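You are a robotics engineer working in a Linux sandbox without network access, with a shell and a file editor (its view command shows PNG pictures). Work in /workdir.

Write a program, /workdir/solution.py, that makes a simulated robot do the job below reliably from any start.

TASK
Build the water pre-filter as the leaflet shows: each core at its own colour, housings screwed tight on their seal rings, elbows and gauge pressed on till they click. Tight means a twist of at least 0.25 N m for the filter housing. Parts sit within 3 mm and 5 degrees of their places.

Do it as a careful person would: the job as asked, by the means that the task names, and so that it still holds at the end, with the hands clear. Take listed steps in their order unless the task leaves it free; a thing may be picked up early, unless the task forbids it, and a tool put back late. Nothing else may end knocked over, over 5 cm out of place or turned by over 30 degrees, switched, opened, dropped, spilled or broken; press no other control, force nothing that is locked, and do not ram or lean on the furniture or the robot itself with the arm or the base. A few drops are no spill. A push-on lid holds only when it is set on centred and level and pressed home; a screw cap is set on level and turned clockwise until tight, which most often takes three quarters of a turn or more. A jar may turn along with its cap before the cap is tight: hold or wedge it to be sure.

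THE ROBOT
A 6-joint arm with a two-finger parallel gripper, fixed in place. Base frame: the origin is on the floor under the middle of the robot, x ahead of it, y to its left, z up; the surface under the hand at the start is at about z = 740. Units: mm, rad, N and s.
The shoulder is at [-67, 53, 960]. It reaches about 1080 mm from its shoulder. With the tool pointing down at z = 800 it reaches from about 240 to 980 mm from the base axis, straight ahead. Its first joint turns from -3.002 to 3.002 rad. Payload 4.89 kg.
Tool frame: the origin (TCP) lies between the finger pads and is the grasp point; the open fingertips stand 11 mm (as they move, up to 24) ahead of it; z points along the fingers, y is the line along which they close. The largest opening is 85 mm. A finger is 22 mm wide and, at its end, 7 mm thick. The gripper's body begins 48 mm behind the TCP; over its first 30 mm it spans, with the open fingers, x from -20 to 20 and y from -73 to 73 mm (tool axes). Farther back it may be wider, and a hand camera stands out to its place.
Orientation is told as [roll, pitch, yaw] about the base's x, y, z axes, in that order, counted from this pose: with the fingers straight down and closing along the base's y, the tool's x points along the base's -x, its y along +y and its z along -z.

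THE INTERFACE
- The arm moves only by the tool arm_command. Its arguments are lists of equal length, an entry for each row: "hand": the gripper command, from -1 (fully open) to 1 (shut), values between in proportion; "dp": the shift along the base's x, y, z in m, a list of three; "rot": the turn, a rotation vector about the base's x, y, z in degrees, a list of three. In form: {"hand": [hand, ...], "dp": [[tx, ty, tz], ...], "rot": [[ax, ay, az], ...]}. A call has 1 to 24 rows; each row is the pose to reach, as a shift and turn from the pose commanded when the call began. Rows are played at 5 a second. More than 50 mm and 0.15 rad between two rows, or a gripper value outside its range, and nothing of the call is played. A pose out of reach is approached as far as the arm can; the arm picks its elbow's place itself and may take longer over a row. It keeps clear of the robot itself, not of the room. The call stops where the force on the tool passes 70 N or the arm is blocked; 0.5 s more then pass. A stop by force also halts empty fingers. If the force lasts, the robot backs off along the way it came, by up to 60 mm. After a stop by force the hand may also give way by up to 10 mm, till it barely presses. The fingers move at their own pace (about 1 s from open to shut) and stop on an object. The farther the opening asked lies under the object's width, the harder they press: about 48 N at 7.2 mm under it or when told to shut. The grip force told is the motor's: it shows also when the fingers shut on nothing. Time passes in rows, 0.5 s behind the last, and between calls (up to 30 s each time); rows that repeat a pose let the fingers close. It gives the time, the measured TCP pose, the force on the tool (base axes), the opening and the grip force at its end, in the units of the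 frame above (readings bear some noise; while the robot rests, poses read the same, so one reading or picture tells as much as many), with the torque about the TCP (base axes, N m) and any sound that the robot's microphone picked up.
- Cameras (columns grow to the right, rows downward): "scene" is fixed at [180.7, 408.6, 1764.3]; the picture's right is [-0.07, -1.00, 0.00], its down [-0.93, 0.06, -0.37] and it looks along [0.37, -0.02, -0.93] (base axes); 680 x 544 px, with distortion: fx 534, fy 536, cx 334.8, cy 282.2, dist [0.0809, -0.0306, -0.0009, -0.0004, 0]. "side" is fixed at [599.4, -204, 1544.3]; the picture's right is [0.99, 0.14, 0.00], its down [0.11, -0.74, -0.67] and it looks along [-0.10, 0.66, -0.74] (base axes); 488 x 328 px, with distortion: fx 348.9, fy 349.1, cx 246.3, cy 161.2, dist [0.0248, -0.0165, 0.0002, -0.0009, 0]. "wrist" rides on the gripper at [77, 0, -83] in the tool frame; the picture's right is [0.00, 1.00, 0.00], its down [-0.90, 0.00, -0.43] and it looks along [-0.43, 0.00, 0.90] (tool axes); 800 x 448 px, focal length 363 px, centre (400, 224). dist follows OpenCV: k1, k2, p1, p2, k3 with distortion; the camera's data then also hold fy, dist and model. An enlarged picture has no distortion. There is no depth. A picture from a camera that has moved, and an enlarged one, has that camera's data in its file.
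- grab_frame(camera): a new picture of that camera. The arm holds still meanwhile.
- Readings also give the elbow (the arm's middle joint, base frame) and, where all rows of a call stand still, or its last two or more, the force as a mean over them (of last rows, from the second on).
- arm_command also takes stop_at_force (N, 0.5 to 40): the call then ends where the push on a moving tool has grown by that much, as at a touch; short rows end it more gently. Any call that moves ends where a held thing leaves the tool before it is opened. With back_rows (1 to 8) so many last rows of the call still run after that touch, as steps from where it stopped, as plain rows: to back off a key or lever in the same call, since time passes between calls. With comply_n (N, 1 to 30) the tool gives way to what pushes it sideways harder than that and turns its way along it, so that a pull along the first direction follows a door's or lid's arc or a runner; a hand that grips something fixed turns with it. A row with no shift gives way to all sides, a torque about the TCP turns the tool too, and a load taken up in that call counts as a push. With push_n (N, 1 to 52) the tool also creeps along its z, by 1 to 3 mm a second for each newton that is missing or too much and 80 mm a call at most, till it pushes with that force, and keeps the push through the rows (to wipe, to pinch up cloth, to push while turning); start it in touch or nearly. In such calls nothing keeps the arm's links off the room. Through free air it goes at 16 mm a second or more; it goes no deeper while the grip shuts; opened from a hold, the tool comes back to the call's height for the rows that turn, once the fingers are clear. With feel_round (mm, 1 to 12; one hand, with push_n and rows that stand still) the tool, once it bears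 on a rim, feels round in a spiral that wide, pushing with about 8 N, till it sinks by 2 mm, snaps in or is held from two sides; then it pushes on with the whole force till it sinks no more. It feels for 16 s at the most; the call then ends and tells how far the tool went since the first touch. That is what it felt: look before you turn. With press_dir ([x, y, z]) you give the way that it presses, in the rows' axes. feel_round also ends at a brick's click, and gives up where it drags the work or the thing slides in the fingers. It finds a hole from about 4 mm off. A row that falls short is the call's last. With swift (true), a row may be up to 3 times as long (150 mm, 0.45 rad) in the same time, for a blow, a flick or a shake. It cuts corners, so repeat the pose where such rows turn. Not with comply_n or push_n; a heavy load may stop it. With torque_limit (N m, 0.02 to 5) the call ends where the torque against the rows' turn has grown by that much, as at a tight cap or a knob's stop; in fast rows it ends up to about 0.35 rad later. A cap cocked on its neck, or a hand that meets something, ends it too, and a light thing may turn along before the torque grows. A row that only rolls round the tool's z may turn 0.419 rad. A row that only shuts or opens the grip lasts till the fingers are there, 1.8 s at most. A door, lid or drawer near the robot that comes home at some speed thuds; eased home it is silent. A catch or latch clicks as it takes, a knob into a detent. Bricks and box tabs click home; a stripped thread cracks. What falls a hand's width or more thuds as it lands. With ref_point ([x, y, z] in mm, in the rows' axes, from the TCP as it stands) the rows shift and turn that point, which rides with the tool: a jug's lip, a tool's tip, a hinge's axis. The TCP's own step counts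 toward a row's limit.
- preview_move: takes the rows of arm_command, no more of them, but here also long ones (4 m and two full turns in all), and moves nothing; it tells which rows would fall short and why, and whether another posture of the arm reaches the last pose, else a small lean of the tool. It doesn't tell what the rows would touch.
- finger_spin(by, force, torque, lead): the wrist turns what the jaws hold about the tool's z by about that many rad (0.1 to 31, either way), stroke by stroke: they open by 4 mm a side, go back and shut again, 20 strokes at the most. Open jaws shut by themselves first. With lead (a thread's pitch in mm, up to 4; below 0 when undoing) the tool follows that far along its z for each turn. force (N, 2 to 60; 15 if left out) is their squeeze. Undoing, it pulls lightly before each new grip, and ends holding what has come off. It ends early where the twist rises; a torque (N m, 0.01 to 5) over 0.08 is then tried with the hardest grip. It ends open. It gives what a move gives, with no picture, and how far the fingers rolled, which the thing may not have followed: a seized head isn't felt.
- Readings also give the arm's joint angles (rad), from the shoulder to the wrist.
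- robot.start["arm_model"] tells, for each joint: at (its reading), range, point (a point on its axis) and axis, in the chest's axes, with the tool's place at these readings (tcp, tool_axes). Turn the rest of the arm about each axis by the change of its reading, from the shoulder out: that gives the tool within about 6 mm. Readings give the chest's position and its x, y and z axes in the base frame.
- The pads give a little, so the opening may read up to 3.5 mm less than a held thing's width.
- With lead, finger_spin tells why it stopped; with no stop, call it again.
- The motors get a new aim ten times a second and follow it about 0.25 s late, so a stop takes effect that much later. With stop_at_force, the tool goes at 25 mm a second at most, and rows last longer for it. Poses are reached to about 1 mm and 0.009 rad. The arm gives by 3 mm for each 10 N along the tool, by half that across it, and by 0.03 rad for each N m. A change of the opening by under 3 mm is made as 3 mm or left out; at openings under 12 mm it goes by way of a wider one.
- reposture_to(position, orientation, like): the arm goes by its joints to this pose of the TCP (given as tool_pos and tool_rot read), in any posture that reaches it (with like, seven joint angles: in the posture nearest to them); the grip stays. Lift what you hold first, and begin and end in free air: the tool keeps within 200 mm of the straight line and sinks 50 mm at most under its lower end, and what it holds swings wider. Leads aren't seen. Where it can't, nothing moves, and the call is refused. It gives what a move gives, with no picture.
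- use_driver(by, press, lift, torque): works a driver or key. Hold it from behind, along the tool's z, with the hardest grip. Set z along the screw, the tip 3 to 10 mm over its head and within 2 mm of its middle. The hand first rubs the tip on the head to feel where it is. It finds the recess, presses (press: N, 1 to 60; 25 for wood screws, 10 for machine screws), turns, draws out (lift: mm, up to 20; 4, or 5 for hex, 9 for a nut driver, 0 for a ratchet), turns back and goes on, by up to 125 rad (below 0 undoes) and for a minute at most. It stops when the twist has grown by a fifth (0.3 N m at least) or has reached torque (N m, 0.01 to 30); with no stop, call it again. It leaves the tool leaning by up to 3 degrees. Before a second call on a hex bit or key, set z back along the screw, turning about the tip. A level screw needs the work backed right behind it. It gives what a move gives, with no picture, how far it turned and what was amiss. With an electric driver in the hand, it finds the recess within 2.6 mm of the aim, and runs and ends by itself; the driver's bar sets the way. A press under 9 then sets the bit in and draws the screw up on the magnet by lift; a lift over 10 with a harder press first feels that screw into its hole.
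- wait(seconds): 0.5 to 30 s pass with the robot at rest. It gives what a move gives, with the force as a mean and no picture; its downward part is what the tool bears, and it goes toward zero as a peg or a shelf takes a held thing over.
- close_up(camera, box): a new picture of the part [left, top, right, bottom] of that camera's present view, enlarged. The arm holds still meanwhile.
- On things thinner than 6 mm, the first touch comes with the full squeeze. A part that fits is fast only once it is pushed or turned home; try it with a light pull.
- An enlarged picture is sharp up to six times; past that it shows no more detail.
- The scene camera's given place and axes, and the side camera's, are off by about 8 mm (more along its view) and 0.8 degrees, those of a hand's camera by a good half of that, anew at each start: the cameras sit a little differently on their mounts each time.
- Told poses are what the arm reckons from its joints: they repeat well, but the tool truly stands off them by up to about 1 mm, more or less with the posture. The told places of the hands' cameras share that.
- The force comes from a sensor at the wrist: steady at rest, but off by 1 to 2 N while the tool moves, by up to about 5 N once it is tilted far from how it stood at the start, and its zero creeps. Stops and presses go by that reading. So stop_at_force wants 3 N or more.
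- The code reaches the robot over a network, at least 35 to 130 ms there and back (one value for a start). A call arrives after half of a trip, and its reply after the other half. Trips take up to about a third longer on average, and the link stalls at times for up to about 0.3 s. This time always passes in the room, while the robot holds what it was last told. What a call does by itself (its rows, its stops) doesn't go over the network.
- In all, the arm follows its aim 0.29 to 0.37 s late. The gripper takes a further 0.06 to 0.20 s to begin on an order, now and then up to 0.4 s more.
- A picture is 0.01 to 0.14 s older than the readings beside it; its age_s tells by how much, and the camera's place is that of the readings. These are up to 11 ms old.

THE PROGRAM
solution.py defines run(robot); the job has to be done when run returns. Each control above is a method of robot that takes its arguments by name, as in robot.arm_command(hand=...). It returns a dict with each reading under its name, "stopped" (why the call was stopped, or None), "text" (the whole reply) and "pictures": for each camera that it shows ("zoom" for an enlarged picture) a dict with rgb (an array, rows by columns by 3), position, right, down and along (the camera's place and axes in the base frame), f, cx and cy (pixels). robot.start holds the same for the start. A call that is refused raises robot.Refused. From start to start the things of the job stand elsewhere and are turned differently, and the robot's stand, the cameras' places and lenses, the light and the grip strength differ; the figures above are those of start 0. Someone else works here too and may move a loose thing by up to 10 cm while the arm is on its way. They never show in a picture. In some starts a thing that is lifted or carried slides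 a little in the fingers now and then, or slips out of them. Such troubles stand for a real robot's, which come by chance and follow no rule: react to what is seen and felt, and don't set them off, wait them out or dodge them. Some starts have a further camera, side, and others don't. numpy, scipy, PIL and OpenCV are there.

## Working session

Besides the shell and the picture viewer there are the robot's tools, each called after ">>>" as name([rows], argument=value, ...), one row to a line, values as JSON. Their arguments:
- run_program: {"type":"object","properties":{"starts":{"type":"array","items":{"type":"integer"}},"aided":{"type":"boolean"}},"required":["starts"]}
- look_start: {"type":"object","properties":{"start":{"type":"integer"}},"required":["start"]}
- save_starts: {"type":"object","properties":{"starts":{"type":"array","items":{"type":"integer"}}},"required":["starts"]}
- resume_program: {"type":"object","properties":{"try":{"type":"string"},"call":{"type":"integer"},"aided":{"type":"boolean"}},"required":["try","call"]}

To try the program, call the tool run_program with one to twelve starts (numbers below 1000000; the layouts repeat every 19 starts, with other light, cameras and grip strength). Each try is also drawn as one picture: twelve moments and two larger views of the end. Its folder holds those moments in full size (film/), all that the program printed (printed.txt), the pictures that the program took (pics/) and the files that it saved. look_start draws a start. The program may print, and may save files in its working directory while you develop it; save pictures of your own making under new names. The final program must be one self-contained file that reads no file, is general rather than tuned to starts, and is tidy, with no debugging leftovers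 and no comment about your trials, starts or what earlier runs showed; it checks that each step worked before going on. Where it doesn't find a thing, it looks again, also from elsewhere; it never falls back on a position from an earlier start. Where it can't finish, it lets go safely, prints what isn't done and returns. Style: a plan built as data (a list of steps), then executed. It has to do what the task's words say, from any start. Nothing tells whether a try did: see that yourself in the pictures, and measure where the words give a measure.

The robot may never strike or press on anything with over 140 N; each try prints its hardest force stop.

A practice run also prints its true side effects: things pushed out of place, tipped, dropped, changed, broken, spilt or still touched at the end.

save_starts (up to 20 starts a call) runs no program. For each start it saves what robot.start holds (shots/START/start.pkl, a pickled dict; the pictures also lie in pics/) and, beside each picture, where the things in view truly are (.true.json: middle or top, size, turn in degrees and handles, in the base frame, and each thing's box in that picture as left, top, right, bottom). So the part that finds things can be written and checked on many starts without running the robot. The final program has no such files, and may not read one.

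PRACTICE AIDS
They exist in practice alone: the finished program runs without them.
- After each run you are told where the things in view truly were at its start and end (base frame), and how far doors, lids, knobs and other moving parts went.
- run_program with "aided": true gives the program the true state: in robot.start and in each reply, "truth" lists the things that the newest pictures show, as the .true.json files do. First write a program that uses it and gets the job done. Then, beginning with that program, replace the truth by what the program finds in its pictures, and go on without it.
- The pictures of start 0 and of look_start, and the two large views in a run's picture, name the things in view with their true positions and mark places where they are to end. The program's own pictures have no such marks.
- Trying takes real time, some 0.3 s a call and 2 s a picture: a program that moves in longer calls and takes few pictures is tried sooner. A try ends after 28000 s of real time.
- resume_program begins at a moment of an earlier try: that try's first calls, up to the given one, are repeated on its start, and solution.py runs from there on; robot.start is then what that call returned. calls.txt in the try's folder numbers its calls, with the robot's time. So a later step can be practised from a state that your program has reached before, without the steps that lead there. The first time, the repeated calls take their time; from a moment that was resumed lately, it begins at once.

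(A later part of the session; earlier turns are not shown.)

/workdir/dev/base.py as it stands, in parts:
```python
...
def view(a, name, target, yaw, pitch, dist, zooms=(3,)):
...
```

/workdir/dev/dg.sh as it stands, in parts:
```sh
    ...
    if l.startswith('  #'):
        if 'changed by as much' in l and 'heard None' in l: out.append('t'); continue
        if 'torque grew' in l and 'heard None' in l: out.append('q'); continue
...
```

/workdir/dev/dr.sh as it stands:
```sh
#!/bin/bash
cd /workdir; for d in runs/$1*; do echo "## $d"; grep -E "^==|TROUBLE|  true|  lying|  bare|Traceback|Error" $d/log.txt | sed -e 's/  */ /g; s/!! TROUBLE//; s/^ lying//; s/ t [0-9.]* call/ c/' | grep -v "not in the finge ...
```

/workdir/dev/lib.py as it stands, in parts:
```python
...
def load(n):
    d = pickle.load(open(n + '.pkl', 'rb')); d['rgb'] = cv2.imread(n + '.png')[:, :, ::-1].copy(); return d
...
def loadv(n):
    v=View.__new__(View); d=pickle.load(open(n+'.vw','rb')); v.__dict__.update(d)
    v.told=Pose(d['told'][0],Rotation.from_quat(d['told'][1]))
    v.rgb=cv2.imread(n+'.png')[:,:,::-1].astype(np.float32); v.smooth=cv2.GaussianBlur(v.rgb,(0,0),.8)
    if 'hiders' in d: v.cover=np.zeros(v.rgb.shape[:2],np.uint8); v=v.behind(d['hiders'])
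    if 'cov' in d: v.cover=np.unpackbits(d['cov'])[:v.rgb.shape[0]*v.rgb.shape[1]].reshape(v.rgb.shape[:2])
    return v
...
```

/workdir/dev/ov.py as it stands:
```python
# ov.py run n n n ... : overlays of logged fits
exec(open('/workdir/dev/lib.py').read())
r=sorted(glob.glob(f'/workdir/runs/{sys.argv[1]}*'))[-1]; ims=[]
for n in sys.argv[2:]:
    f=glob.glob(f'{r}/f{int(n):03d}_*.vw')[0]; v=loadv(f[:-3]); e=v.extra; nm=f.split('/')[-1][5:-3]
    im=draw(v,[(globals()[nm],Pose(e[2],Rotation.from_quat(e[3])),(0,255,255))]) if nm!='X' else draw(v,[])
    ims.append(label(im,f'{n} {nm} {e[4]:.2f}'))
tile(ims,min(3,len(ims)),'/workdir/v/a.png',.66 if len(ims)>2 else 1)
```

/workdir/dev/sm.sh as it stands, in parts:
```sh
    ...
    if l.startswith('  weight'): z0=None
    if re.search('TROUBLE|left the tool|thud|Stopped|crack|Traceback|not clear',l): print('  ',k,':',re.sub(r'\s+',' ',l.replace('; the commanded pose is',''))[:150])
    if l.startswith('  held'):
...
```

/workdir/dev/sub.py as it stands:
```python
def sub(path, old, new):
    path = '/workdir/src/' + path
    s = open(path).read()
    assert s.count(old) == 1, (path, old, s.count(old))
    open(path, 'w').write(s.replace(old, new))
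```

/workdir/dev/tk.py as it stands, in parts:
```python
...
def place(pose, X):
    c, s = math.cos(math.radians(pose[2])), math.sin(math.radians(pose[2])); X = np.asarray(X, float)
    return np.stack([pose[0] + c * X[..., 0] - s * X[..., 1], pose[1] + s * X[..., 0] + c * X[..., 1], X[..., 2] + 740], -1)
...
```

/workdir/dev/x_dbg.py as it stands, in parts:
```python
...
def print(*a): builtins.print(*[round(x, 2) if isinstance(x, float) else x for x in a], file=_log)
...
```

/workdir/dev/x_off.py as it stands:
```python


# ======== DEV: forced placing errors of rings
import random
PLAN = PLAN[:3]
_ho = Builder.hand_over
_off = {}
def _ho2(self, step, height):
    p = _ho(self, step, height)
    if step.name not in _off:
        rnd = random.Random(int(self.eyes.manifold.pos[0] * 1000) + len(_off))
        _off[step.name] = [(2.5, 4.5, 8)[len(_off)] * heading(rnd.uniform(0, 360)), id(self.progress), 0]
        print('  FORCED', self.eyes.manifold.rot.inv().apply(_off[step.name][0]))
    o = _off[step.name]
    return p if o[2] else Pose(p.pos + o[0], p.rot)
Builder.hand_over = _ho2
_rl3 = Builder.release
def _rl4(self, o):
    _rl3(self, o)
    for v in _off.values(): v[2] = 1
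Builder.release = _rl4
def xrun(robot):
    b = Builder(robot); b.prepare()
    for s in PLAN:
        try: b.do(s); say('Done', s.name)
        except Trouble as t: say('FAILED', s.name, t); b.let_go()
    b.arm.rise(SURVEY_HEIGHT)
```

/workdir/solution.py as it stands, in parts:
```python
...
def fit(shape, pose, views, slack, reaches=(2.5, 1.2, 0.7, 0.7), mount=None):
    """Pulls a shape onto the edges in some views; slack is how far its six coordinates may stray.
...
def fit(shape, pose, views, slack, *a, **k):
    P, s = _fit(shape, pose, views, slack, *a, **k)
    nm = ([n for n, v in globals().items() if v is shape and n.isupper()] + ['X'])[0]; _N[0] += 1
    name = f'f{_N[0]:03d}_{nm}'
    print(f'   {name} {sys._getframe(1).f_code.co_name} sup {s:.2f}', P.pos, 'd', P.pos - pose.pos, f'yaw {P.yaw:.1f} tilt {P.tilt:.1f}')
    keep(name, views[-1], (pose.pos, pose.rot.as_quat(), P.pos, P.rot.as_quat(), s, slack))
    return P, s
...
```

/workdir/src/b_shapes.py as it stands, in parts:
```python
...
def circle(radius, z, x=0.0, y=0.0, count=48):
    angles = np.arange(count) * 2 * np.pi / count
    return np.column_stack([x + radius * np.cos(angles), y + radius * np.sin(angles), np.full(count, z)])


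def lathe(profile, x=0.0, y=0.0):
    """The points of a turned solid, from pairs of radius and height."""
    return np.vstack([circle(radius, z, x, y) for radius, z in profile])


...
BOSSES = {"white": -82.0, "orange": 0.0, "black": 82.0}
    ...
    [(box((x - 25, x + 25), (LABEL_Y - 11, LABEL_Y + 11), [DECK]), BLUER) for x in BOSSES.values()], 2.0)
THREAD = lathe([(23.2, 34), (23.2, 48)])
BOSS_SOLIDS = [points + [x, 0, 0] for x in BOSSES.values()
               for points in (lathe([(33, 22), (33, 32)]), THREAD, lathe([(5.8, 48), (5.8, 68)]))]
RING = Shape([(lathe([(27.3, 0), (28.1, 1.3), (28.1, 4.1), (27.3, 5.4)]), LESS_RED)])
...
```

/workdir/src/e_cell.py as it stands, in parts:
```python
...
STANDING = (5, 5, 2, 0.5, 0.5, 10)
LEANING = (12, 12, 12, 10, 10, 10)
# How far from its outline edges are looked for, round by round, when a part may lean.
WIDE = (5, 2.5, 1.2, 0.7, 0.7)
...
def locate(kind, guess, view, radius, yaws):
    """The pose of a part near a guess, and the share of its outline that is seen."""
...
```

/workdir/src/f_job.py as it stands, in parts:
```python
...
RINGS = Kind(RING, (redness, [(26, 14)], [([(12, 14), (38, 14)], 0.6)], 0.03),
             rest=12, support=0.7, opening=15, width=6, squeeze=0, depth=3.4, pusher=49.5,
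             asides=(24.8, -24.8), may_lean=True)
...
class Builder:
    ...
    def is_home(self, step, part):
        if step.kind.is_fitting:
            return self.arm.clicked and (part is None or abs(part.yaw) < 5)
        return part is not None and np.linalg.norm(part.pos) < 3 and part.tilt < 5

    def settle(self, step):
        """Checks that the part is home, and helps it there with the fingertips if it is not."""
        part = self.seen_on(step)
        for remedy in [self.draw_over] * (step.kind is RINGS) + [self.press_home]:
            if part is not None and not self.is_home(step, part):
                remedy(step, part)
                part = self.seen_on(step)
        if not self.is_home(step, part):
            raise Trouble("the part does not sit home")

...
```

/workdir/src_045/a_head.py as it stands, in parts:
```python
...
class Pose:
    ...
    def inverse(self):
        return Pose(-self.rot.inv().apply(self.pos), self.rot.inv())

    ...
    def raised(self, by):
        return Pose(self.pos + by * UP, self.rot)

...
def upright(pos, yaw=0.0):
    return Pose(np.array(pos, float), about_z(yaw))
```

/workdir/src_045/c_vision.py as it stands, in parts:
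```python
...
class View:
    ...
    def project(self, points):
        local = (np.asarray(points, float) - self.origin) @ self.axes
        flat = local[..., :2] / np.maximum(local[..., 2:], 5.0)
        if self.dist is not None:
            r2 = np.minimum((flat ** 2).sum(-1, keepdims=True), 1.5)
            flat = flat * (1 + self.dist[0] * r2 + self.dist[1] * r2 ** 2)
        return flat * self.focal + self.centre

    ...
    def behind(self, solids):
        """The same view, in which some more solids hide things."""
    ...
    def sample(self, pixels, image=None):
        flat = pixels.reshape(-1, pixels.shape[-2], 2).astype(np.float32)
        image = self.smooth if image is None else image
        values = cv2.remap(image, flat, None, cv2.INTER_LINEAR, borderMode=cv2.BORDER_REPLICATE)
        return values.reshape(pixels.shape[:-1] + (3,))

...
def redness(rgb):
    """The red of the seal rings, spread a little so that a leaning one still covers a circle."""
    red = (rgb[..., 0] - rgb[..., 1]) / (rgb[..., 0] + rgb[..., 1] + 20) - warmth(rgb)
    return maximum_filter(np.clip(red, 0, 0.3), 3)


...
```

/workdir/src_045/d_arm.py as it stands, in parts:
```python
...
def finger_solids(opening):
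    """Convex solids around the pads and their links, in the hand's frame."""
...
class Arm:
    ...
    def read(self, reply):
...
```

```bash
cd /workdir; for s in 7 16 11; do echo "--- $s"; grep "DROPPED\|  on \|TROUBLE\|  # " runs/049_start$s/log.txt | grep -v "not in the fing" | sed 's/array//; s/click //; s/!! TROUBLE//; s/the force on the tool changed by as much as was ask/force/; s/heard None//; s/; the commanded pose is//' | cut -c1-130; done
```

```text
--- 7
DROPPED from 87.92 call 37
  on (([ 5.87, -0.19, 10.27]), 19.8, 0.7) False
  on (([ 5.95, -0.27, 10.29]), 19.8, 1.0) False
  on (([-0.23, -0.26,  0.38]), 0.5, 0.1) False
DROPPED from 71.17 call 81
  on (([-0.58, -0.61,  0.47]), 0.7, 0.4) False
  on (([-0.57, -0.55,  0.48]), 0.7, 0.5) False
DROPPED from 103.61 call 117
  on (([12.84,  0.46,  9.13]), 28.7, 2.0) False
  on (([12.83,  0.47,  9.08]), 28.6, 2.6) False
  on (([-0.14, -0.28,  0.5 ]), 0.8, 0.2) False
--- 16
DROPPED from 86.92 call 38
  on (([11.06, -0.73,  9.79]), 24.9, -1.0) False
  on (([11.06, -0.72,  9.64]), 24.9, -0.3) False
  # 50 stopped in row 12: force  [527.7, 439.3, 813.4] F [-0.2, 1.4, -0.1] op 15.5
  on (([ 8.95, -0.62,  9.5 ]), 22.4, 1.4) False
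  on (([14.1 ,  0.1 ,  8.54]), 26.2, -2.4) False
 ('the part does not sit home',) call 71
  on (([14.43, -0.35,  9.06]), 48.0, -108.6) False
  on (([14.44, -0.38,  9.01]), 48.0, -108.6) False
  # 83 stopped in row 23: force  [522.0, 422.3, 817.2] F [0.9, -0.4, 1.1] op 15.5
 ('the hand met something on its way down',) call 83
  on (([13.07,  0.  ,  7.77]), 30.4, -100.5) False
  on (([13.05,  0.04,  8.03]), 30.4, -102.0) False
  on (([-0.74,  0.09,  0.09]), 1.0, -0.2) False
DROPPED from 129.81 call 127
  on (([11.66, -4.53,  8.61]), 28.4, 3.4) False
  on (([11.68, -4.52,  8.64]), 28.4, 3.1) False
  on (([-0.67,  0.75, -0.03]), 1.0, 0.4) False
DROPPED from 129.87 call 172
  on (([12.14, -3.24,  8.75]), 29.4, 1.9) False
  on (([12.14, -3.24,  8.77]), 29.4, 1.9) False
  on (([-0.98, -0.12, -0.23]), 1.2, 0.0) False
--- 11
DROPPED from 107.66 call 38
  on (([12.59, -2.29,  8.66]), 29.6, 2.9) False
  on (([12.68, -2.12,  8.56]), 29.6, 3.1) False
  # 50 stopped in row 12: force  [431.8, 512.4, 813.2] F [0.0, 0.0, 0.3] op 16.0
  on (([ 8.69, -0.96,  9.52]), 22.4, -18.2) False
  on (([12.44,  0.53,  7.86]), 27.6, 2.8) False
 ('the part does not sit home',) call 71
  on (([12.72,  0.67,  8.32]), 27.8, 1.7) False
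  on (([12.68,  0.68,  8.32]), 27.8, 1.1) False
  on (([-0.76, -0.51, -0.47]), 1.5, 0.5) False
DROPPED from 98.98 call 117
  on (([12.5 ,  2.14,  7.9 ]), 29.4, 0.1) False
  on (([12.5 ,  2.14,  7.99]), 29.4, 0.7) False
  # 129 stopped in row 12: force  [508.1, 542.3, 813.6] F [0.2, -0.5, 0.3] op 16.0
  on (([7.82, 1.5 , 8.81]), 21.5, 1.0) False
  # 141 stopped in row 11: force  [504.5, 539.9, 799.9] F [-0.1, -0.5, -0.2] op 50.1
  on (([12.51,  1.93,  7.78]), 29.0, 2.4) False
 ('the part does not sit home',) call 152
  on (([12.69,  2.46,  7.77]), 29.5, 0.1) False
  on (([12.69,  2.4 ,  7.88]), 29.4, 1.0) False
  on (([-0.92, -0.52, -0.27]), 1.3, 0.5) False
DROPPED from 110.72 call 200
  on (([11.69, -4.85,  9.18]), 41.4, -24.9) False
  on (([11.59, -4.66,  8.4 ]), 29.6, 3.4) False
  # 212 stopped in row 11: force  [586.8, 569.7, 812.5] F [1.0, 0.4, 0.3] op 15.7
  on (([ 6.27, -4.16,  9.09]), 21.4, -17.7) False
  on (([11.74, -6.26,  7.64]), 27.9, -19.7) False
 ('the part does not sit home',) call 235
  on (([11.71, -6.16,  8.55]), 27.8, 2.8) False
  on (([11.72, -6.13,  8.54]), 27.8, 2.8) False
  on (([-0.98, -1.09, -0.39]), 1.4, 0.6) False
```

```bash
cd /workdir; python - <<'EOF'
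exec(open('/workdir/dev/sub.py').read())
sub('f_job.py','''        for remedy in [self.draw_over] * (step.kind is RINGS) + [self.press_home]:
''','''        for remedy in [self.draw_over, self.draw_over, self.press_home] if step.kind is RINGS else [self.press_home]:
''')
EOF
sed -i 's/(2.5, 4.5, 8)/(3.5, 5, 7)/' dev/x_off.py; dev/build.sh dev/x_dbg.py dev/x_off.py
```

```text
(no output)
```

>>> run_program(starts=[11,5,14])

```text
start 11: the program ran to its end; ended at 240 s after 125 calls; force stops 0; side effects: none; picture: runs/050_start11/film.png
truly, at the start (base frame, mm): filter manifold middle [509.0, 528.0, 774.0], turned 21.0 degrees; seal ring middle [190.0, 833.0, 754.0], turned -51.0 degrees; white filter core middle [283.0, 909.0, 786.0], turned -51.0 degrees; seal ring middle [238.0, 775.0, 754.0], turned -51.0 degrees; orange filter core middle [331.0, 851.0, 786.0], turned -51.0 degrees; seal ring middle [285.0, 717.0, 754.0], turned -51.0 degrees; black filter core middle [378.0, 793.0, 786.0], turned -51.0 degrees; filter housing middle [714.0, 453.0, 794.0], turned -45.0 degrees; filter housing middle [820.0, 453.0, 794.0], turned -45.0 degrees; filter housing middle [820.0, 346.0, 794.0], turned -45.0 degrees; elbow fitting middle [717.0, 329.0, 761.0], turned -45.0 degrees; elbow fitting middle [760.0, 286.0, 761.0], turned -45.0 degrees; pressure gauge middle [666.0, 383.0, 762.0], turned -45.0 degrees
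truly, at the end (base frame, mm): filter manifold middle [509.0, 528.0, 774.0], turned 21.0 degrees; seal ring middle [581.0, 567.0, 776.0], turned -64.0 degrees; white filter core middle [283.0, 909.0, 786.0], turned -51.0 degrees; seal ring middle [505.0, 538.0, 776.0], turned -67.0 degrees; orange filter core middle [331.0, 851.0, 786.0], turned -51.0 degrees; seal ring middle [428.0, 509.0, 776.0], turned -66.0 degrees; black filter core middle [378.0, 793.0, 786.0], turned -51.0 degrees; filter housing middle [714.0, 453.0, 794.0], turned -45.0 degrees; filter housing middle [820.0, 453.0, 794.0], turned -45.0 degrees; filter housing middle [820.0, 346.0, 794.0], turned -45.0 degrees; elbow fitting middle [717.0, 329.0, 761.0], turned -45.0 degrees; elbow fitting middle [760.0, 286.0, 761.0], turned -45.0 degrees; pressure gauge middle [666.0, 383.0, 762.0], turned -45.0 degrees; pre-filter leaflet middle [749.0, 820.0, 873.0], turned -45.0 degrees; filter housing tray middle [785.0, 417.0, 748.0], turned -45.0 degrees
Done seal ring at the white label
Done seal ring at the orange label
Done seal ring at the black label

start 5: the program ran to its end; ended at 227 s after 119 calls; force stops 0; side effects: none; picture: runs/050_start5/film.png
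truly, at the start (base frame, mm): filter manifold middle [504.0, 611.0, 774.0], turned 51.0 degrees; seal ring middle [159.0, 857.0, 754.0], turned -37.0 degrees; white filter core middle [231.0, 953.0, 786.0], turned -37.0 degrees; seal ring middle [219.0, 812.0, 754.0], turned -37.0 degrees; orange filter core middle [291.0, 908.0, 786.0], turned -37.0 degrees; seal ring middle [280.0, 767.0, 754.0], turned -37.0 degrees; black filter core middle [351.0, 863.0, 786.0], turned -37.0 degrees; filter housing middle [679.0, 488.0, 794.0], turned -45.0 degrees; filter housing middle [785.0, 488.0, 794.0], turned -45.0 degrees; filter housing middle [785.0, 382.0, 794.0], turned -45.0 degrees; elbow fitting middle [682.0, 364.0, 761.0], turned -45.0 degrees; elbow fitting middle [725.0, 321.0, 761.0], turned -45.0 degrees; pressure gauge middle [631.0, 419.0, 762.0], turned -45.0 degrees
truly, at the end (base frame, mm): filter manifold middle [504.0, 611.0, 774.0], turned 51.0 degrees; seal ring middle [444.0, 554.0, 776.0], turned -46.0 degrees; white filter core middle [231.0, 953.0, 786.0], turned -37.0 degrees; seal ring middle [495.0, 617.0, 776.0], turned -40.0 degrees; orange filter core middle [291.0, 908.0, 786.0], turned -37.0 degrees; seal ring middle [547.0, 682.0, 776.0], turned -37.0 degrees; black filter core middle [351.0, 863.0, 786.0], turned -37.0 degrees; filter housing middle [679.0, 488.0, 794.0], turned -45.0 degrees; filter housing middle [785.0, 488.0, 794.0], turned -45.0 degrees; filter housing middle [785.0, 382.0, 794.0], turned -45.0 degrees; elbow fitting middle [682.0, 364.0, 761.0], turned -45.0 degrees; elbow fitting middle [725.0, 321.0, 761.0], turned -45.0 degrees; pressure gauge middle [631.0, 419.0, 762.0], turned -45.0 degrees;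 pre-filter leaflet middle [714.0, 855.0, 873.0], turned -45.0 degrees
Done seal ring at the white label
Done seal ring at the orange label
Done seal ring at the black label

start 14: the program ran to its end; ended at 253 s after 128 calls; force stops 0; side effects: none; picture: runs/050_start14/film.png
truly, at the start (base frame, mm): filter manifold middle [519.0, 474.0, 774.0], turned -170.0 degrees; seal ring middle [255.0, 721.0, 754.0], turned -29.0 degrees; white filter core middle [312.0, 827.0, 786.0], turned -29.0 degrees; seal ring middle [321.0, 685.0, 754.0], turned -29.0 degrees; orange filter core middle [378.0, 791.0, 786.0], turned -29.0 degrees; seal ring middle [386.0, 649.0, 754.0], turned -29.0 degrees; black filter core middle [444.0, 755.0, 786.0], turned -29.0 degrees; filter housing middle [785.0, 382.0, 794.0], turned -45.0 degrees; filter housing middle [891.0, 382.0, 794.0], turned -45.0 degrees; filter housing middle [891.0, 276.0, 794.0], turned -45.0 degrees; elbow fitting middle [788.0, 258.0, 761.0], turned -45.0 degrees; elbow fitting middle [831.0, 215.0, 761.0], turned -45.0 degrees; pressure gauge middle [737.0, 313.0, 762.0], turned -45.0 degrees
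truly, at the end (base frame, mm): filter manifold middle [519.0, 474.0, 774.0], turned -170.0 degrees; seal ring middle [440.0, 450.0, 776.0], turned 104.0 degrees; white filter core middle [312.0, 827.0, 786.0], turned -29.0 degrees; seal ring middle [601.0, 478.0, 776.0], turned -77.0 degrees; orange filter core middle [378.0, 791.0, 786.0], turned -29.0 degrees; seal ring middle [521.0, 463.0, 776.0], turned -81.0 degrees; black filter core middle [444.0, 755.0, 786.0], turned -29.0 degrees; filter housing middle [785.0, 382.0, 794.0], turned -45.0 degrees; filter housing middle [891.0, 382.0, 794.0], turned -45.0 degrees; filter housing middle [891.0, 276.0, 794.0], turned -45.0 degrees; elbow fitting middle [788.0, 258.0, 761.0], turned -45.0 degrees; elbow fitting middle [831.0, 215.0, 761.0], turned -45.0 degrees; pressure gauge middle [737.0, 313.0, 762.0], turned -45.0 degrees
Done seal ring at the white label
Done seal ring at the orange label
Done seal ring at the black label
```

```bash
cd /workdir; for s in 11 5 14; do echo "--- $s"; grep "FORCED\|  on \|TROUBLE\|  # " runs/050_start$s/log.txt | grep -v "not in the fing" | sed 's/array//; s/click //; s/!! TROUBLE//; s/the force on the tool changed by as much as was ask/force/; s/heard None//; s/; the commanded pose is//' | cut -c1-130; done
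```

```text
--- 11
  FORCED [2.55 2.4  0.  ]
  on (([5.47, 2.36, 9.1 ]), 19.8, 0.7) False
  on (([-0.22, -1.01, -0.5 ]), 1.5, 0.2) False
  FORCED [ 4.88 -1.1   0.  ]
  on (([ 7.32, -0.63,  9.1 ]), 21.0, 1.6) False
  on (([-0.94, -0.63, -0.59]), 1.4, 0.1) False
  FORCED [-3.74 -5.91  0.  ]
  on (([-0.42, -0.55, -0.49]), 1.6, 0.3) False
--- 5
  FORCED [-1.65  3.09 -0.  ]
  on (([ 0.29, -1.02,  0.09]), 0.8, 0.2) False
  FORCED [ 4.72 -1.65  0.  ]
  on (([-0.33, -0.62,  0.22]), 0.9, -0.1) False
  FORCED [0.31 6.99 0.  ]
  on (([-0.69,  7.5 ,  9.73]), 22.6, -49.2) False
  on (([-0.2 ,  0.25,  0.31]), 1.0, 0.0) False
--- 14
  FORCED [2.5  2.45 0.  ]
  on (([ 0.39, -1.07,  0.18]), 1.3, 0.1) False
  FORCED [-4.75 -1.55  0.  ]
  on (([-4.95,  0.22, -0.76]), 3.3, 0.2) False
  on (([0.96, 0.53, 0.23]), 1.2, -0.2) False
  FORCED [6.58 2.39 0.  ]
  on (([ 6.31,  1.2 , 10.05]), 20.6, -0.1) False
  on (([ 0.74, -0.36,  0.42]), 1.2, -0.0) False
```

```bash
cd /workdir; ls -d runs/05* ; tail -5 solution.py; diff -rq src src_045; sed -n '/    def recover/,/    def let_go/p;/    def seen_on/,/    def regrip/p' src/f_job.py
```

```text
runs/050_start11
runs/050_start14
runs/050_start5
    b = Builder(robot); b.prepare()
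    for s in PLAN:
        try: b.do(s); say('Done', s.name)
        except Trouble as t: say('FAILED', s.name, t); b.let_go()
    b.arm.rise(SURVEY_HEIGHT)
Files src/b_shapes.py and src_045/b_shapes.py differ
Files src/e_cell.py and src_045/e_cell.py differ
Files src/f_job.py and src_045/f_job.py differ
    def recover(self, step, afresh):
        """Gets the hand clear, and finds out where the part is: in the fingers, in its place or elsewhere."""
        over_place = apart(self.arm.pose.pos, self.target(step, 0)) < 40
        self.progress.delivered |= over_place and self.held is not None and not self.arm.grips()
        self.let_go(keep=self.holds(step.kind) and self.progress.source.tilt < 45 and not afresh)
        self.viewpoints.append(self.viewpoints.pop(0))
        self.viewpoints.sort(key=lambda viewpoint: viewpoint != OVER_MANIFOLD)
        if self.progress.delivered:
            self.go_over(step, lambda: self.pushing_hand(step, 0).at(CLEAR + 25))
            self.progress.delivered = self.arm.clicked or self.progress.turned > 0 or self.seen_on(step) is not None

    def let_go(self, keep=False):
    def seen_on(self, step):
        """How the part sits relative to its place, seen from just above. None if it is not there."""
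        eyes, shape = self.eyes, step.kind.shape
        self.arm.rise(self.pushing_hand(step, 35).pos[2], 10)
        eyes.match_manifold(self.look_past(step), eyes.manifold, 5)
        place = eyes.manifold * step.home
        view = eyes.look_at(shape, place, 12)
        if step.kind is RINGS:
            view = view.behind([eyes.manifold(THREAD + [*step.place, 0])])
        for lift in (0, 6, 12):
            part, support = fit(shape, place.raised(lift), [view], (2, 2, 6, 3, 3, 6), (4, 2.5, 1.2, 0.7))
            if support > step.kind.support - 0.1:
                return place.inverse() * part
        if step.kind.may_lean:
            part, support = locate(step.kind, place.raised(8), view, 6, (0,))
            if support > step.kind.support:
                return place.inverse() * part
        return None

    def is_home(self, step, part):
        if step.kind.is_fitting:
            return self.arm.clicked and (part is None or abs(part.yaw) < 5)
        return part is not None and np.linalg.norm(part.pos) < 3 and part.tilt < 5

    def settle(self, step):
        """Checks that the part is home, and helps it there with the fingertips if it is not."""
        part = self.seen_on(step)
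        for remedy in [self.draw_over, self.draw_over, self.press_home] if step.kind is RINGS else [self.press_home]:
            if part is not None and not self.is_home(step, part):
                remedy(step, part)
                part = self.seen_on(step)
        if not self.is_home(step, part):
            raise Trouble("the part does not sit home")

    def nearest_turn(self, turn):
        """A turn of the hand over the manifold, or its opposite if that leaves the wrist more in the middle."""
        unturned = self.arm.bearing(self.arm.pose.pos) - self.eyes.manifold.yaw
        return unturned + wrap(2 * (turn - unturned)) / 2

    def draw_over(self, step, ring):
        """Reaches into a cocked ring, astride the spigot, and draws its high side out over the edge of the boss."""
        arm, yaw, low = self.arm, self.eyes.manifold.yaw, azimuth(ring.axis)
        arm.grip(16)
        middle = self.target(step, BOSS_TOP + 1.5 + tip_length(arm.width))
        arm.approach(hand_pose(middle + apart(ring.pos, (0, 0)) * heading(yaw + low), yaw + self.nearest_turn(low)))
        arm.glide(Pose(middle - 8 * heading(yaw + low), arm.aim.rot), 1.0, stop_at_force=8)

    def press_home(self, step, part):
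        arm = self.arm
        if step.kind is RINGS:  # one finger comes down on its high side
            self.progress.hand_turn = self.nearest_turn(azimuth(part.axis) + 90)
        above = max(part.pos[2], 0) + part.tilt / 2 + 5
        arm.grip(step.kind.pusher)
        arm.approach(self.pushing_hand(step, above))
        arm.lower(above + 2, CREEP / 2)
        arm.press(CLICK_FORCE if step.kind.is_fitting else 15, above)

    def regrip(self, step, wrist=WRIST_RANGE - 1):
```

```bash
cd /workdir; for f in runs/04[2-9]*/log.txt runs/050*/log.txt; do awk '/RING seen_on/{s=$5; l=$0} /^  on \(/ && l!=""{ if (prev ~ /RING seen_on/) {t=$0; gsub(/[\[\](),]|array/," ",t); split(t,a," "); home=(sqrt(a[2]^2+a[3]^2+a[4]^2)<3 && a[5]<5); print (home?"home":"off"), s} ; l=""} {prev=$0}' $f; done | sort | uniq -c; grep -B3 "on (array(\[-4.95,  0.22" runs/050_start14/log.txt | cut -c1-140
```

```text
      1 home [350.22
      1 home [350.81
      1 home [355.42
      1 home [372.26
      1 home [373.49
      1 home [373.75
      1 home [387.88
      1 home [389.19
      1 home [400.76
      1 home [402.17
      1 home [405.79
      1 home [405.81
      1 home [406.14
      1 home [413.12
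      1 home [423.9
      1 home [424.38
      2 home [424.48
      1 home [426.51
      1 home [427.07
      1 home [427.6
      1 home [427.74
      1 home [429.37
      1 home [430.03
      1 home [430.69
      1 home [431.36
      1 home [433.78
      1 home [436.02
      1 home [436.4
      1 home [437.5
      1 home [437.95
      1 home [438.68
      1 home [440.12
      1 home [440.22
      1 home [440.26
      1 home [440.74
      1 home [441.96
      1 home [443.2
      1 home [443.71
      1 home [444.
      1 home [444.07
      1 home [444.1
      1 home [447.67
      1 home [459.91
      1 home [459.97
      1 home [460.21
      1 home [460.88
      1 home [468.49
      1 home [469.93
      1 home [481.49
      1 home [483.13
      1 home [495.26
      1 home [495.72
      1 home [495.82
      1 home [495.96
      1 home [496.12
      1 home [503.19
      1 home [503.37
      1 home [503.5
      1 home [504.35
      1 home [505.05
      1 home [505.31
      1 home [505.53
      1 home [509.57
      1 home [511.15
      1 home [511.37
      1 home [511.8
      1 home [514.22
      1 home [515.62
      1 home [521.31
      1 home [521.34
      1 home [521.51
      1 home [522.13
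      1 home [522.6
      1 home [523.75
      1 home [527.84
      1 home [529.03
      1 home [532.81
      1 home [536.78
      1 home [537.54
      1 home [538.64
      1 home [539.54
      1 home [547.61
      1 home [547.89
      1 home [547.98
      1 home [548.19
      1 home [570.58
      1 home [576.53
      1 home [578.14
      1 home [579.01
      1 home [580.33
      1 home [581.42
      1 home [582.86
      1 home [593.5
      1 home [596.17
      1 home [599.15
      1 home [601.39
      1 home [601.98
      1 home [602.19
      1 home [602.2
      1 home [602.48
      1 home [618.73
      1 home [623.72
      1 home [623.74
      2 off [429.04
      1 off [494.8
      1 off [494.9
      1 off [495.22
      1 off [504.07
      1 off [504.9
      1 off [504.93
      1 off [526.77
      1 off [599.7
      1 off [599.77
      1 off [603.49
  release foot 54.33 F [0.2 0.4 0.5]
   f024_MANIFOLD match_manifold sup 0.89 [521.85 463.54 739.97] d [ 0.01 -0.23 -0.03] yaw -170.5 tilt 0.1
   f025_RING seen_on sup 0.92 [526.77 464.14 773.24] d [ 4.92  0.6  -0.76] yaw -170.2 tilt 3.3
  on (array([-4.95,  0.22, -0.76]), 3.3, 0.2) click False
```

```bash
cd /workdir; for f in runs/04[2-9]*/log.txt runs/050*/log.txt; do awk '/RING seen_on/{s=$4} /^  on \(/{ if (prev ~ /RING seen_on/) {t=$0; gsub(/[\[\](),]|array/," ",t); split(t,a," "); home=(sqrt(a[2]^2+a[3]^2+a[4]^2)<3 && a[5]<5); print (home?"home":"off"), s}} {prev=$0}' $f; done | sort | uniq -c | tr '\n' ';'; python dev/ov.py 050_start14 25
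```

```text
      1 home 0.97;      4 home 0.99;     99 home 1.00;      1 off 0.63;      1 off 0.68;      1 off 0.73;      1 off 0.88;      1 off 0.92;      1 off 0.96;      1 off 0.97;      5 off 1.00;
```

View /workdir/v/a.png

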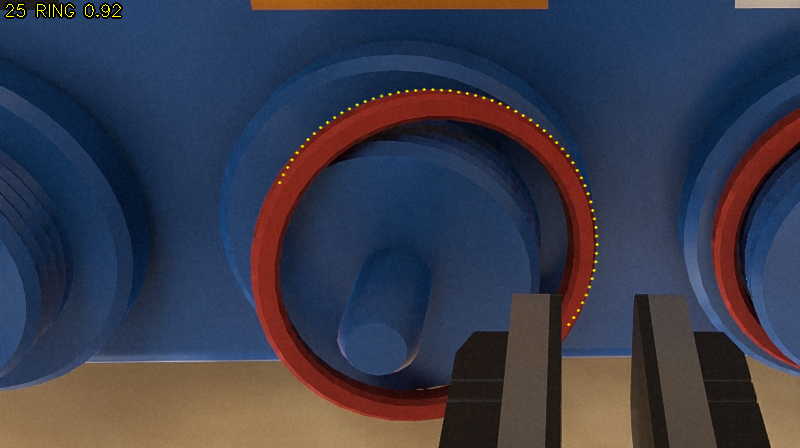

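```bash
cd /workdir; cat > dev/t38.py <<'EOF'
exec(open('/workdir/dev/lib.py').read())
from multiprocessing import Pool
import re
d=json.load(open('/workdir/start0/pics/000_wrist.json'))
CAM=upright((134.5,530.5,1081.6)).inverse()*Pose(np.array(d['position'],float),Rotation.from_matrix(np.column_stack([d['right'],d['down'],d['along']])))
def one(a):
    f,res=a; v=loadv(f); place=Pose(v.extra[0],Rotation.from_quat(v.extra[1])); old=v.cover.copy(); v.cover[:]=0
    hand=v.told*CAM.inverse(); th=place(THREAD-[0,0,34])
    op=min((0,10,16,49.5),key=lambda o:(v.behind([hand(p) for p in finger_solids(o)]+[th]).cover!=old).sum())
    v=v.behind([hand(p) for p in finger_solids(op)])
    p,s=locate(RINGS,place.raised(8),v,6,(0,)); p=place.inverse()*p
    red=redness(v.sample(v.project(place(circle(21.5,15))))[None])[0]
    return f[14:],res,round(s,2),round(p.tilt),p.pos.round(1),int((red>.1).sum())
jobs=[]
for r in sorted(glob.glob('/workdir/runs/04[2-9]_start*')+glob.glob('/workdir/runs/050*')):
    first=None
    for l in open(r+'/log.txt'):
        if 'RING seen_on' in l and first is None: first=l.split()[0]
        if l.startswith('  on ') and first:
            n=[float(x) for x in re.findall(r'-?\d+\.\d*',l)]
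            jobs.append((f'{r}/{first}','none' if not n else 'home' if np.linalg.norm(n[:3])<3 and n[3]<5 else f'off{n[3]:.0f}')); first=None
with Pool(2) as p: R=p.map(one,jobs)
from collections import Counter
print(Counter((r[1][:3],r[2]>.85 and r[3]>12,r[5]>0) for r in R))
H=[r for r in R if r[1]=='home']; print('home support',np.percentile([r[2] for r in H],[0,10,50,90,100]),'tilt',np.percentile([r[3] for r in H],[0,50,90,100]))
for r in R:
    hit=r[2]>.85 and r[3]>12
    if (r[1]=='home')==hit or (r[1]=='home')==(r[5]>0): print(*r)
EOF
OMP_NUM_THREADS=1 python dev/t38.py | cut -c1-150 | head -50
```

```text
Counter({('off', True, True): 141, ('hom', False, True): 67, ('hom', np.False_, False): 37, ('non', np.False_, False): 8, ('non', True, True): 5})
home support [0.77 0.82 0.85 0.9  1.  ] tilt [0. 1. 2. 4.]
042_start1001/f015_RING home 0.87 1 [-0.7 -0.1  0.4] 4
042_start1001/f025_RING home 0.87 1 [-0.8 -0.3  0.4] 3
042_start1001/f036_RING home 0.88 2 [-0.2 -0.6  0.4] 4
042_start10010/f025_RING home 0.84 2 [ 0.1 -0.5 -0. ] 3
042_start11011/f020_RING home 0.84 1 [ 1.  -0.4  0.3] 3
042_start12012/f015_RING home 0.88 2 [-0.3 -0.3  0.3] 5
042_start12012/f030_RING home 0.87 2 [-0.5 -0.1  0.3] 5
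042_start12012/f040_RING home 0.88 2 [-0.6 -0.7  0.2] 5
042_start3003/f025_RING home 0.89 1 [0.1 0.1 0.2] 3
042_start3003/f040_RING home 1.0 1 [-0.2 -0.8  0.5] 3
042_start3003/f042_RING home 1.0 1 [-0.2 -0.8  0.5] 6
042_start4004/f035_RING home 0.83 1 [ 0.3 -0.8  0.1] 4
042_start5005/f015_RING home 0.86 1 [ 0.7 -0.2  0.2] 3
042_start5005/f025_RING home 0.87 2 [ 0.1 -0.7 -0.1] 7
042_start5005/f035_RING home 0.89 1 [-0.1 -0.5  0.2] 4
042_start7007/f040_RING home 0.84 2 [ 0.1 -0.8  0.2] 3
042_start8008/f015_RING home 0.84 4 [ 1.  -0.1  0.2] 3
042_start9009/f015_RING home 0.9 2 [-0.3 -0.7  0.2] 3
044_start1/f020_RING home 0.85 2 [ 0.8 -0.3 -0.2] 3
044_start13/f020_RING home 0.82 2 [ 0.8 -0.2  0.1] 3
044_start13/f030_RING home 0.86 0 [ 0.9 -0.5  0.3] 3
044_start13/f040_RING home 0.86 1 [ 0.4 -1.1  0.1] 3
044_start14/f025_RING home 0.86 2 [ 0.4 -0.5  0. ] 8
044_start14/f040_RING home 0.84 2 [ 0.1 -0.7  0.1] 4
044_start2/f015_RING home 0.82 2 [ 1.  -0.4 -0.1] 3
044_start2/f025_RING home 0.87 2 [-0.3 -0.8 -0.4] 7
044_start2/f035_RING home 0.83 2 [ 0.5 -0.9 -0.2] 3
044_start5/f025_RING home 0.84 1 [ 0.6 -0.8 -0.1] 3
044_start9/f025_RING home 0.87 2 [ 0.2 -0.6  0.1] 5
044_start9/f035_RING home 0.87 2 [ 0.4 -0.6  0.4] 5
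045_start10/f015_RING home 0.88 1 [-0.3 -0.5  0.2] 5
045_start10/f025_RING home 0.88 2 [-0.4 -0.5  0.3] 4
045_start10/f035_RING home 0.86 2 [-0.1 -0.6  0.5] 3
045_start11/f033_RING home 0.81 2 [-0.3 -0.7 -0.9] 10
045_start14/f017_RING home 0.79 2 [ 0.7  0.1 -0.1] 4
045_start14/f027_RING home 0.85 2 [ 0.4 -0.8  0.2] 3
045_start14/f037_RING home 0.84 2 [ 0.8 -0.6  0.2] 3
045_start3/f020_RING home 0.87 1 [-0.5 -0.6 -0.1] 5
045_start3/f035_RING home 0.87 1 [-0.7 -0.4  0.1] 6
045_start3/f045_RING home 0.82 1 [ 0.6 -1.   0.1] 3
045_start5/f015_RING home 0.86 1 [ 0.4  0.2 -0. ] 3
045_start6/f021_RING home 0.89 1 [ 0.3  0.4 -0. ] 6
045_start6/f031_RING home 0.89 1 [-0.4 -0.1  0.1] 5
045_start6/f052_RING home 0.79 1 [-0.9 -0.4  0.1] 6
046_start11/f020_RING home 0.82 3 [ 0.8 -0.9 -0.6] 5
046_start11/f043_RING home 0.81 2 [-1.1 -0.9 -0.6] 9
046_start11/f053_RING home 0.84 2 [ 0.7 -1.1 -0.2] 3
046_start14/f015_RING home 0.85 2 [ 0.6 -0.8  0.1] 4
```

```bash
cd /workdir; sed -i '/^for r in R:/,$d' dev/t38.py; cat >> dev/t38.py <<'EOF'
print('home miss',np.percentile([np.linalg.norm(r[4]) for r in H],[50,90,100]))
print('none',[(r[0],r[2],r[3]) for r in R if r[1]=='none' and r[3]<=12 or r[1]=='none' and r[2]<=.85])
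EOF
OMP_NUM_THREADS=1 python dev/t38.py | tail -2 | sed 's/np.float64//g'
python - <<'EOF'
exec(open('/workdir/dev/sub.py').read())
s=open('/workdir/src/f_job.py').read()
a=s.index('        if step.kind is RINGS:\n            view = view.behind([eyes.manifold(THREAD'); b=s.index('    def is_home(')
s=s[:a]+'''        if step.kind.may_lean:
            fits = [locate(step.kind, place.raised(8), view, 6, step.kind.yaws)]
        else:
            fits = (fit(shape, place.raised(lift), [view], SEATED, (4, 2.5, 1.2, 0.7)) for lift in (0, 6, 12))
        return next((place.inverse() * part for part, support in fits if support > step.kind.support - 0.1), None)

'''+s[b:]
open('/workdir/src/f_job.py','w').write(s)
sub('e_cell.py','LEANING = (12, 12, 12, 10, 10, 10)\n','SEATED = (2, 2, 6, 3, 3, 6)\nLEANING = (12, 12, 12, 10, 10, 10)\n')
sub('b_shapes.py','''THREAD = lathe([(23.2, 34), (23.2, 48)])
BOSS_SOLIDS = [points + [x, 0, 0] for x in BOSSES.values()
               for points in (lathe([(33, 22), (33, 32)]), THREAD, lathe([(5.8, 48), (5.8, 68)]))]''','''BOSS_SOLIDS = [lathe(profile, x) for x in BOSSES.values()
               for profile in ([(33, 22), (33, 32)], [(23.2, 34), (23.2, 48)], [(5.8, 48), (5.8, 68)])]''')
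sub('f_job.py','''        for remedy in [self.draw_over, self.draw_over, self.press_home] if step.kind is RINGS else [self.press_home]:
''','''        remedies = [self.draw_over, self.draw_over] if step.kind is RINGS else []
        for remedy in remedies + [self.press_home]:
''')
EOF
dev/build.sh; grep -c THREAD solution.py; awk 'length>122' solution.py | wc -l; wc -l solution.py
python - <<'EOF'
import ast,re
s=open('/workdir/solution.py').read(); t=ast.parse(s)
names=set()
for n in ast.walk(t):
    if isinstance(n,(ast.FunctionDef,ast.ClassDef)): names.add(n.name)
    if isinstance(n,ast.Name) and isinstance(n.ctx,ast.Store): names.add(n.id)
    if isinstance(n,ast.Attribute) and isinstance(n.ctx,ast.Store): names.add(n.attr)
    if isinstance(n,ast.alias): names.add((n.asname or n.name))
print('used once:',[k for k in names if len(re.findall(r'\b'+re.escape(k)+r'\b',s))<2])
print('blank runs:',[s[:m.start()].count('\n') for m in re.finditer(r'\n\n\n\n',s)])
EOF
grep -n -i "truth\|open(\|pickle\|debug\|TODO" solution.py
```

```text
home miss [0.94 1.18 1.54]
none [('047_start16/f075_RING', (0.4), 13), ('047_start7/f073_RING', (0.59), 17), ('047_start7/f088_RING', (0.53), 7), ('048_start11/f114_RING', (0.56), 7), ('048_start11/f130_RING', (0.54), 8), ('048_start16/f113_RING', (0.43), 18), ('048_start16/f128_RING', (0.43), 14), ('048_start7/f113_RING', (0.53), 9)]
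0
0
1546 solution.py
used once: ['__call__', 'run', '__mul__']
blank runs: [695]
```

```bash
cd /workdir && ls src dev && cat dev/build.sh && wc -l src/* solution.py && grep -n "support" src/*.py
```

```text
dev:
base.py
build.sh
df.py
dg.sh
dims.py
dr.sh
final_039.py
lg.sh
lib.py
lv.py
m1.py
m2.py
m3.py
m4.py
m5.py
m6.py
mont.py
ov.py
sm.sh
sub.py
t1.py
t10.py
t11.py
t12.py
t13.py
t14.py
t15.py
t16.py
t17.py
t18.py
t19.py
t2.py
t20.py
t21.py
t22.py
t23.py
t24.py
t25.py
t26.py
t27.py
t28.py
t3.py
t30.py
t31.py
t32.py
t33.py
t34.py
t35.py
t36.py
t37.py
t38.py
t4.py
t5.py
t6.py
t7.py
t8.py
t9.py
tk.py
x16.py
x_a.py
x_b.py
x_c.py
x_d.py
x_data.py
x_dbg.py
x_drop.py
x_drop2.py
x_drop3.py
x_drop4.py
x_off.py
x_r.py
x_s.py

src:
a_head.py
b_shapes.py
c_vision.py
d_arm.py
e_cell.py
f_job.py
g_plan.py
#!/bin/bash
# build.sh [extra files...]
cd /workdir; cat src/[a-y]_*.py "$@" > solution.py; python -m py_compile solution.py
    97 src/a_head.py
    94 src/b_shapes.py
   301 src/c_vision.py
   205 src/d_arm.py
   170 src/e_cell.py
   646 src/f_job.py
    33 src/g_plan.py
  1546 solution.py
  3092 total
src/c_vision.py:165:    change, support, pivot = np.zeros(len(slack)), 0.0, shape.middle
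src/c_vision.py:195:        support = (np.abs(misses(change)) < 2).sum() / max(total, 30)
src/c_vision.py:196:    return pose.moved(change * slack, pivot), support
src/e_cell.py:51:        place, support = fit(MANIFOLD, slide(MANIFOLD, guess, view, radius, (0, -2, 2, -4, 4)), [view], LEVEL)
src/e_cell.py:52:        if support > 0.65:
src/e_cell.py:54:        return support > 0.65
src/e_cell.py:80:            place, support = fit(MANIFOLD, rough, [view], (12, 12, 12, 1, 1, 5), (5, 2.5, 1.2, 1))
src/e_cell.py:81:            if support < 0.5:
src/e_cell.py:93:        place, support = fit(MANIFOLD, start, views, (12, 12, 0.01, 0.01, 0.01, 5), (4, 2, 1, 1), mount)
src/e_cell.py:94:        if support > 0.8:
src/e_cell.py:96:        return support > 0.8
src/e_cell.py:102:        part, support = locate(kind, guess, view, radius, yaws)
src/e_cell.py:103:        if support > kind.support and (step.colour is None or core_colour(view, part) == step.colour):
src/e_cell.py:110:        best, support = fit_twins(kind.shape, held, view, (2, 2, 2, kind.sway, kind.sway, 6))
src/e_cell.py:111:        needed = support + 0.22
src/e_cell.py:112:        if support < kind.support + 0.2:
src/e_cell.py:117:                other, other_support = fit_twins(kind.shape, swung, view, (6, 6, 6, 2 * kind.sway, 4, 6))
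src/e_cell.py:118:                if other_support > max(support, needed):
src/e_cell.py:119:                    best, support = other, other_support
src/e_cell.py:120:        return best if support > kind.support - 0.1 else None
src/f_job.py:11:    support: float      # the share of its outline that has to be seen
src/f_job.py:31:             rest=12, support=0.7, opening=15, width=6, squeeze=0, depth=3.4, pusher=49.5,
src/f_job.py:34:             rest=4, support=0.7, opening=56, width=36, squeeze=0, depth=30, pusher=18,
src/f_job.py:37:                rest=4, support=0.45, opening=76, width=56, squeeze=50, depth=24, sway=0.1,
src/f_job.py:40:              rest=4, support=0.75, opening=45, width=28, squeeze=0, depth=15, yaws=range(0, 360, 12),
src/f_job.py:43:              rest=4, support=0.65, opening=55, width=38, squeeze=0, depth=15, pusher=24, yaws=range(0, 360, 4),
src/f_job.py:360:        part, support = locate_lying(kind, spot, views)
src/f_job.py:361:        return part if support > min(kind.support, 0.58) else None
src/f_job.py:544:        return next((place.inverse() * part for part, support in fits if support > step.kind.support - 0.1), None)
```

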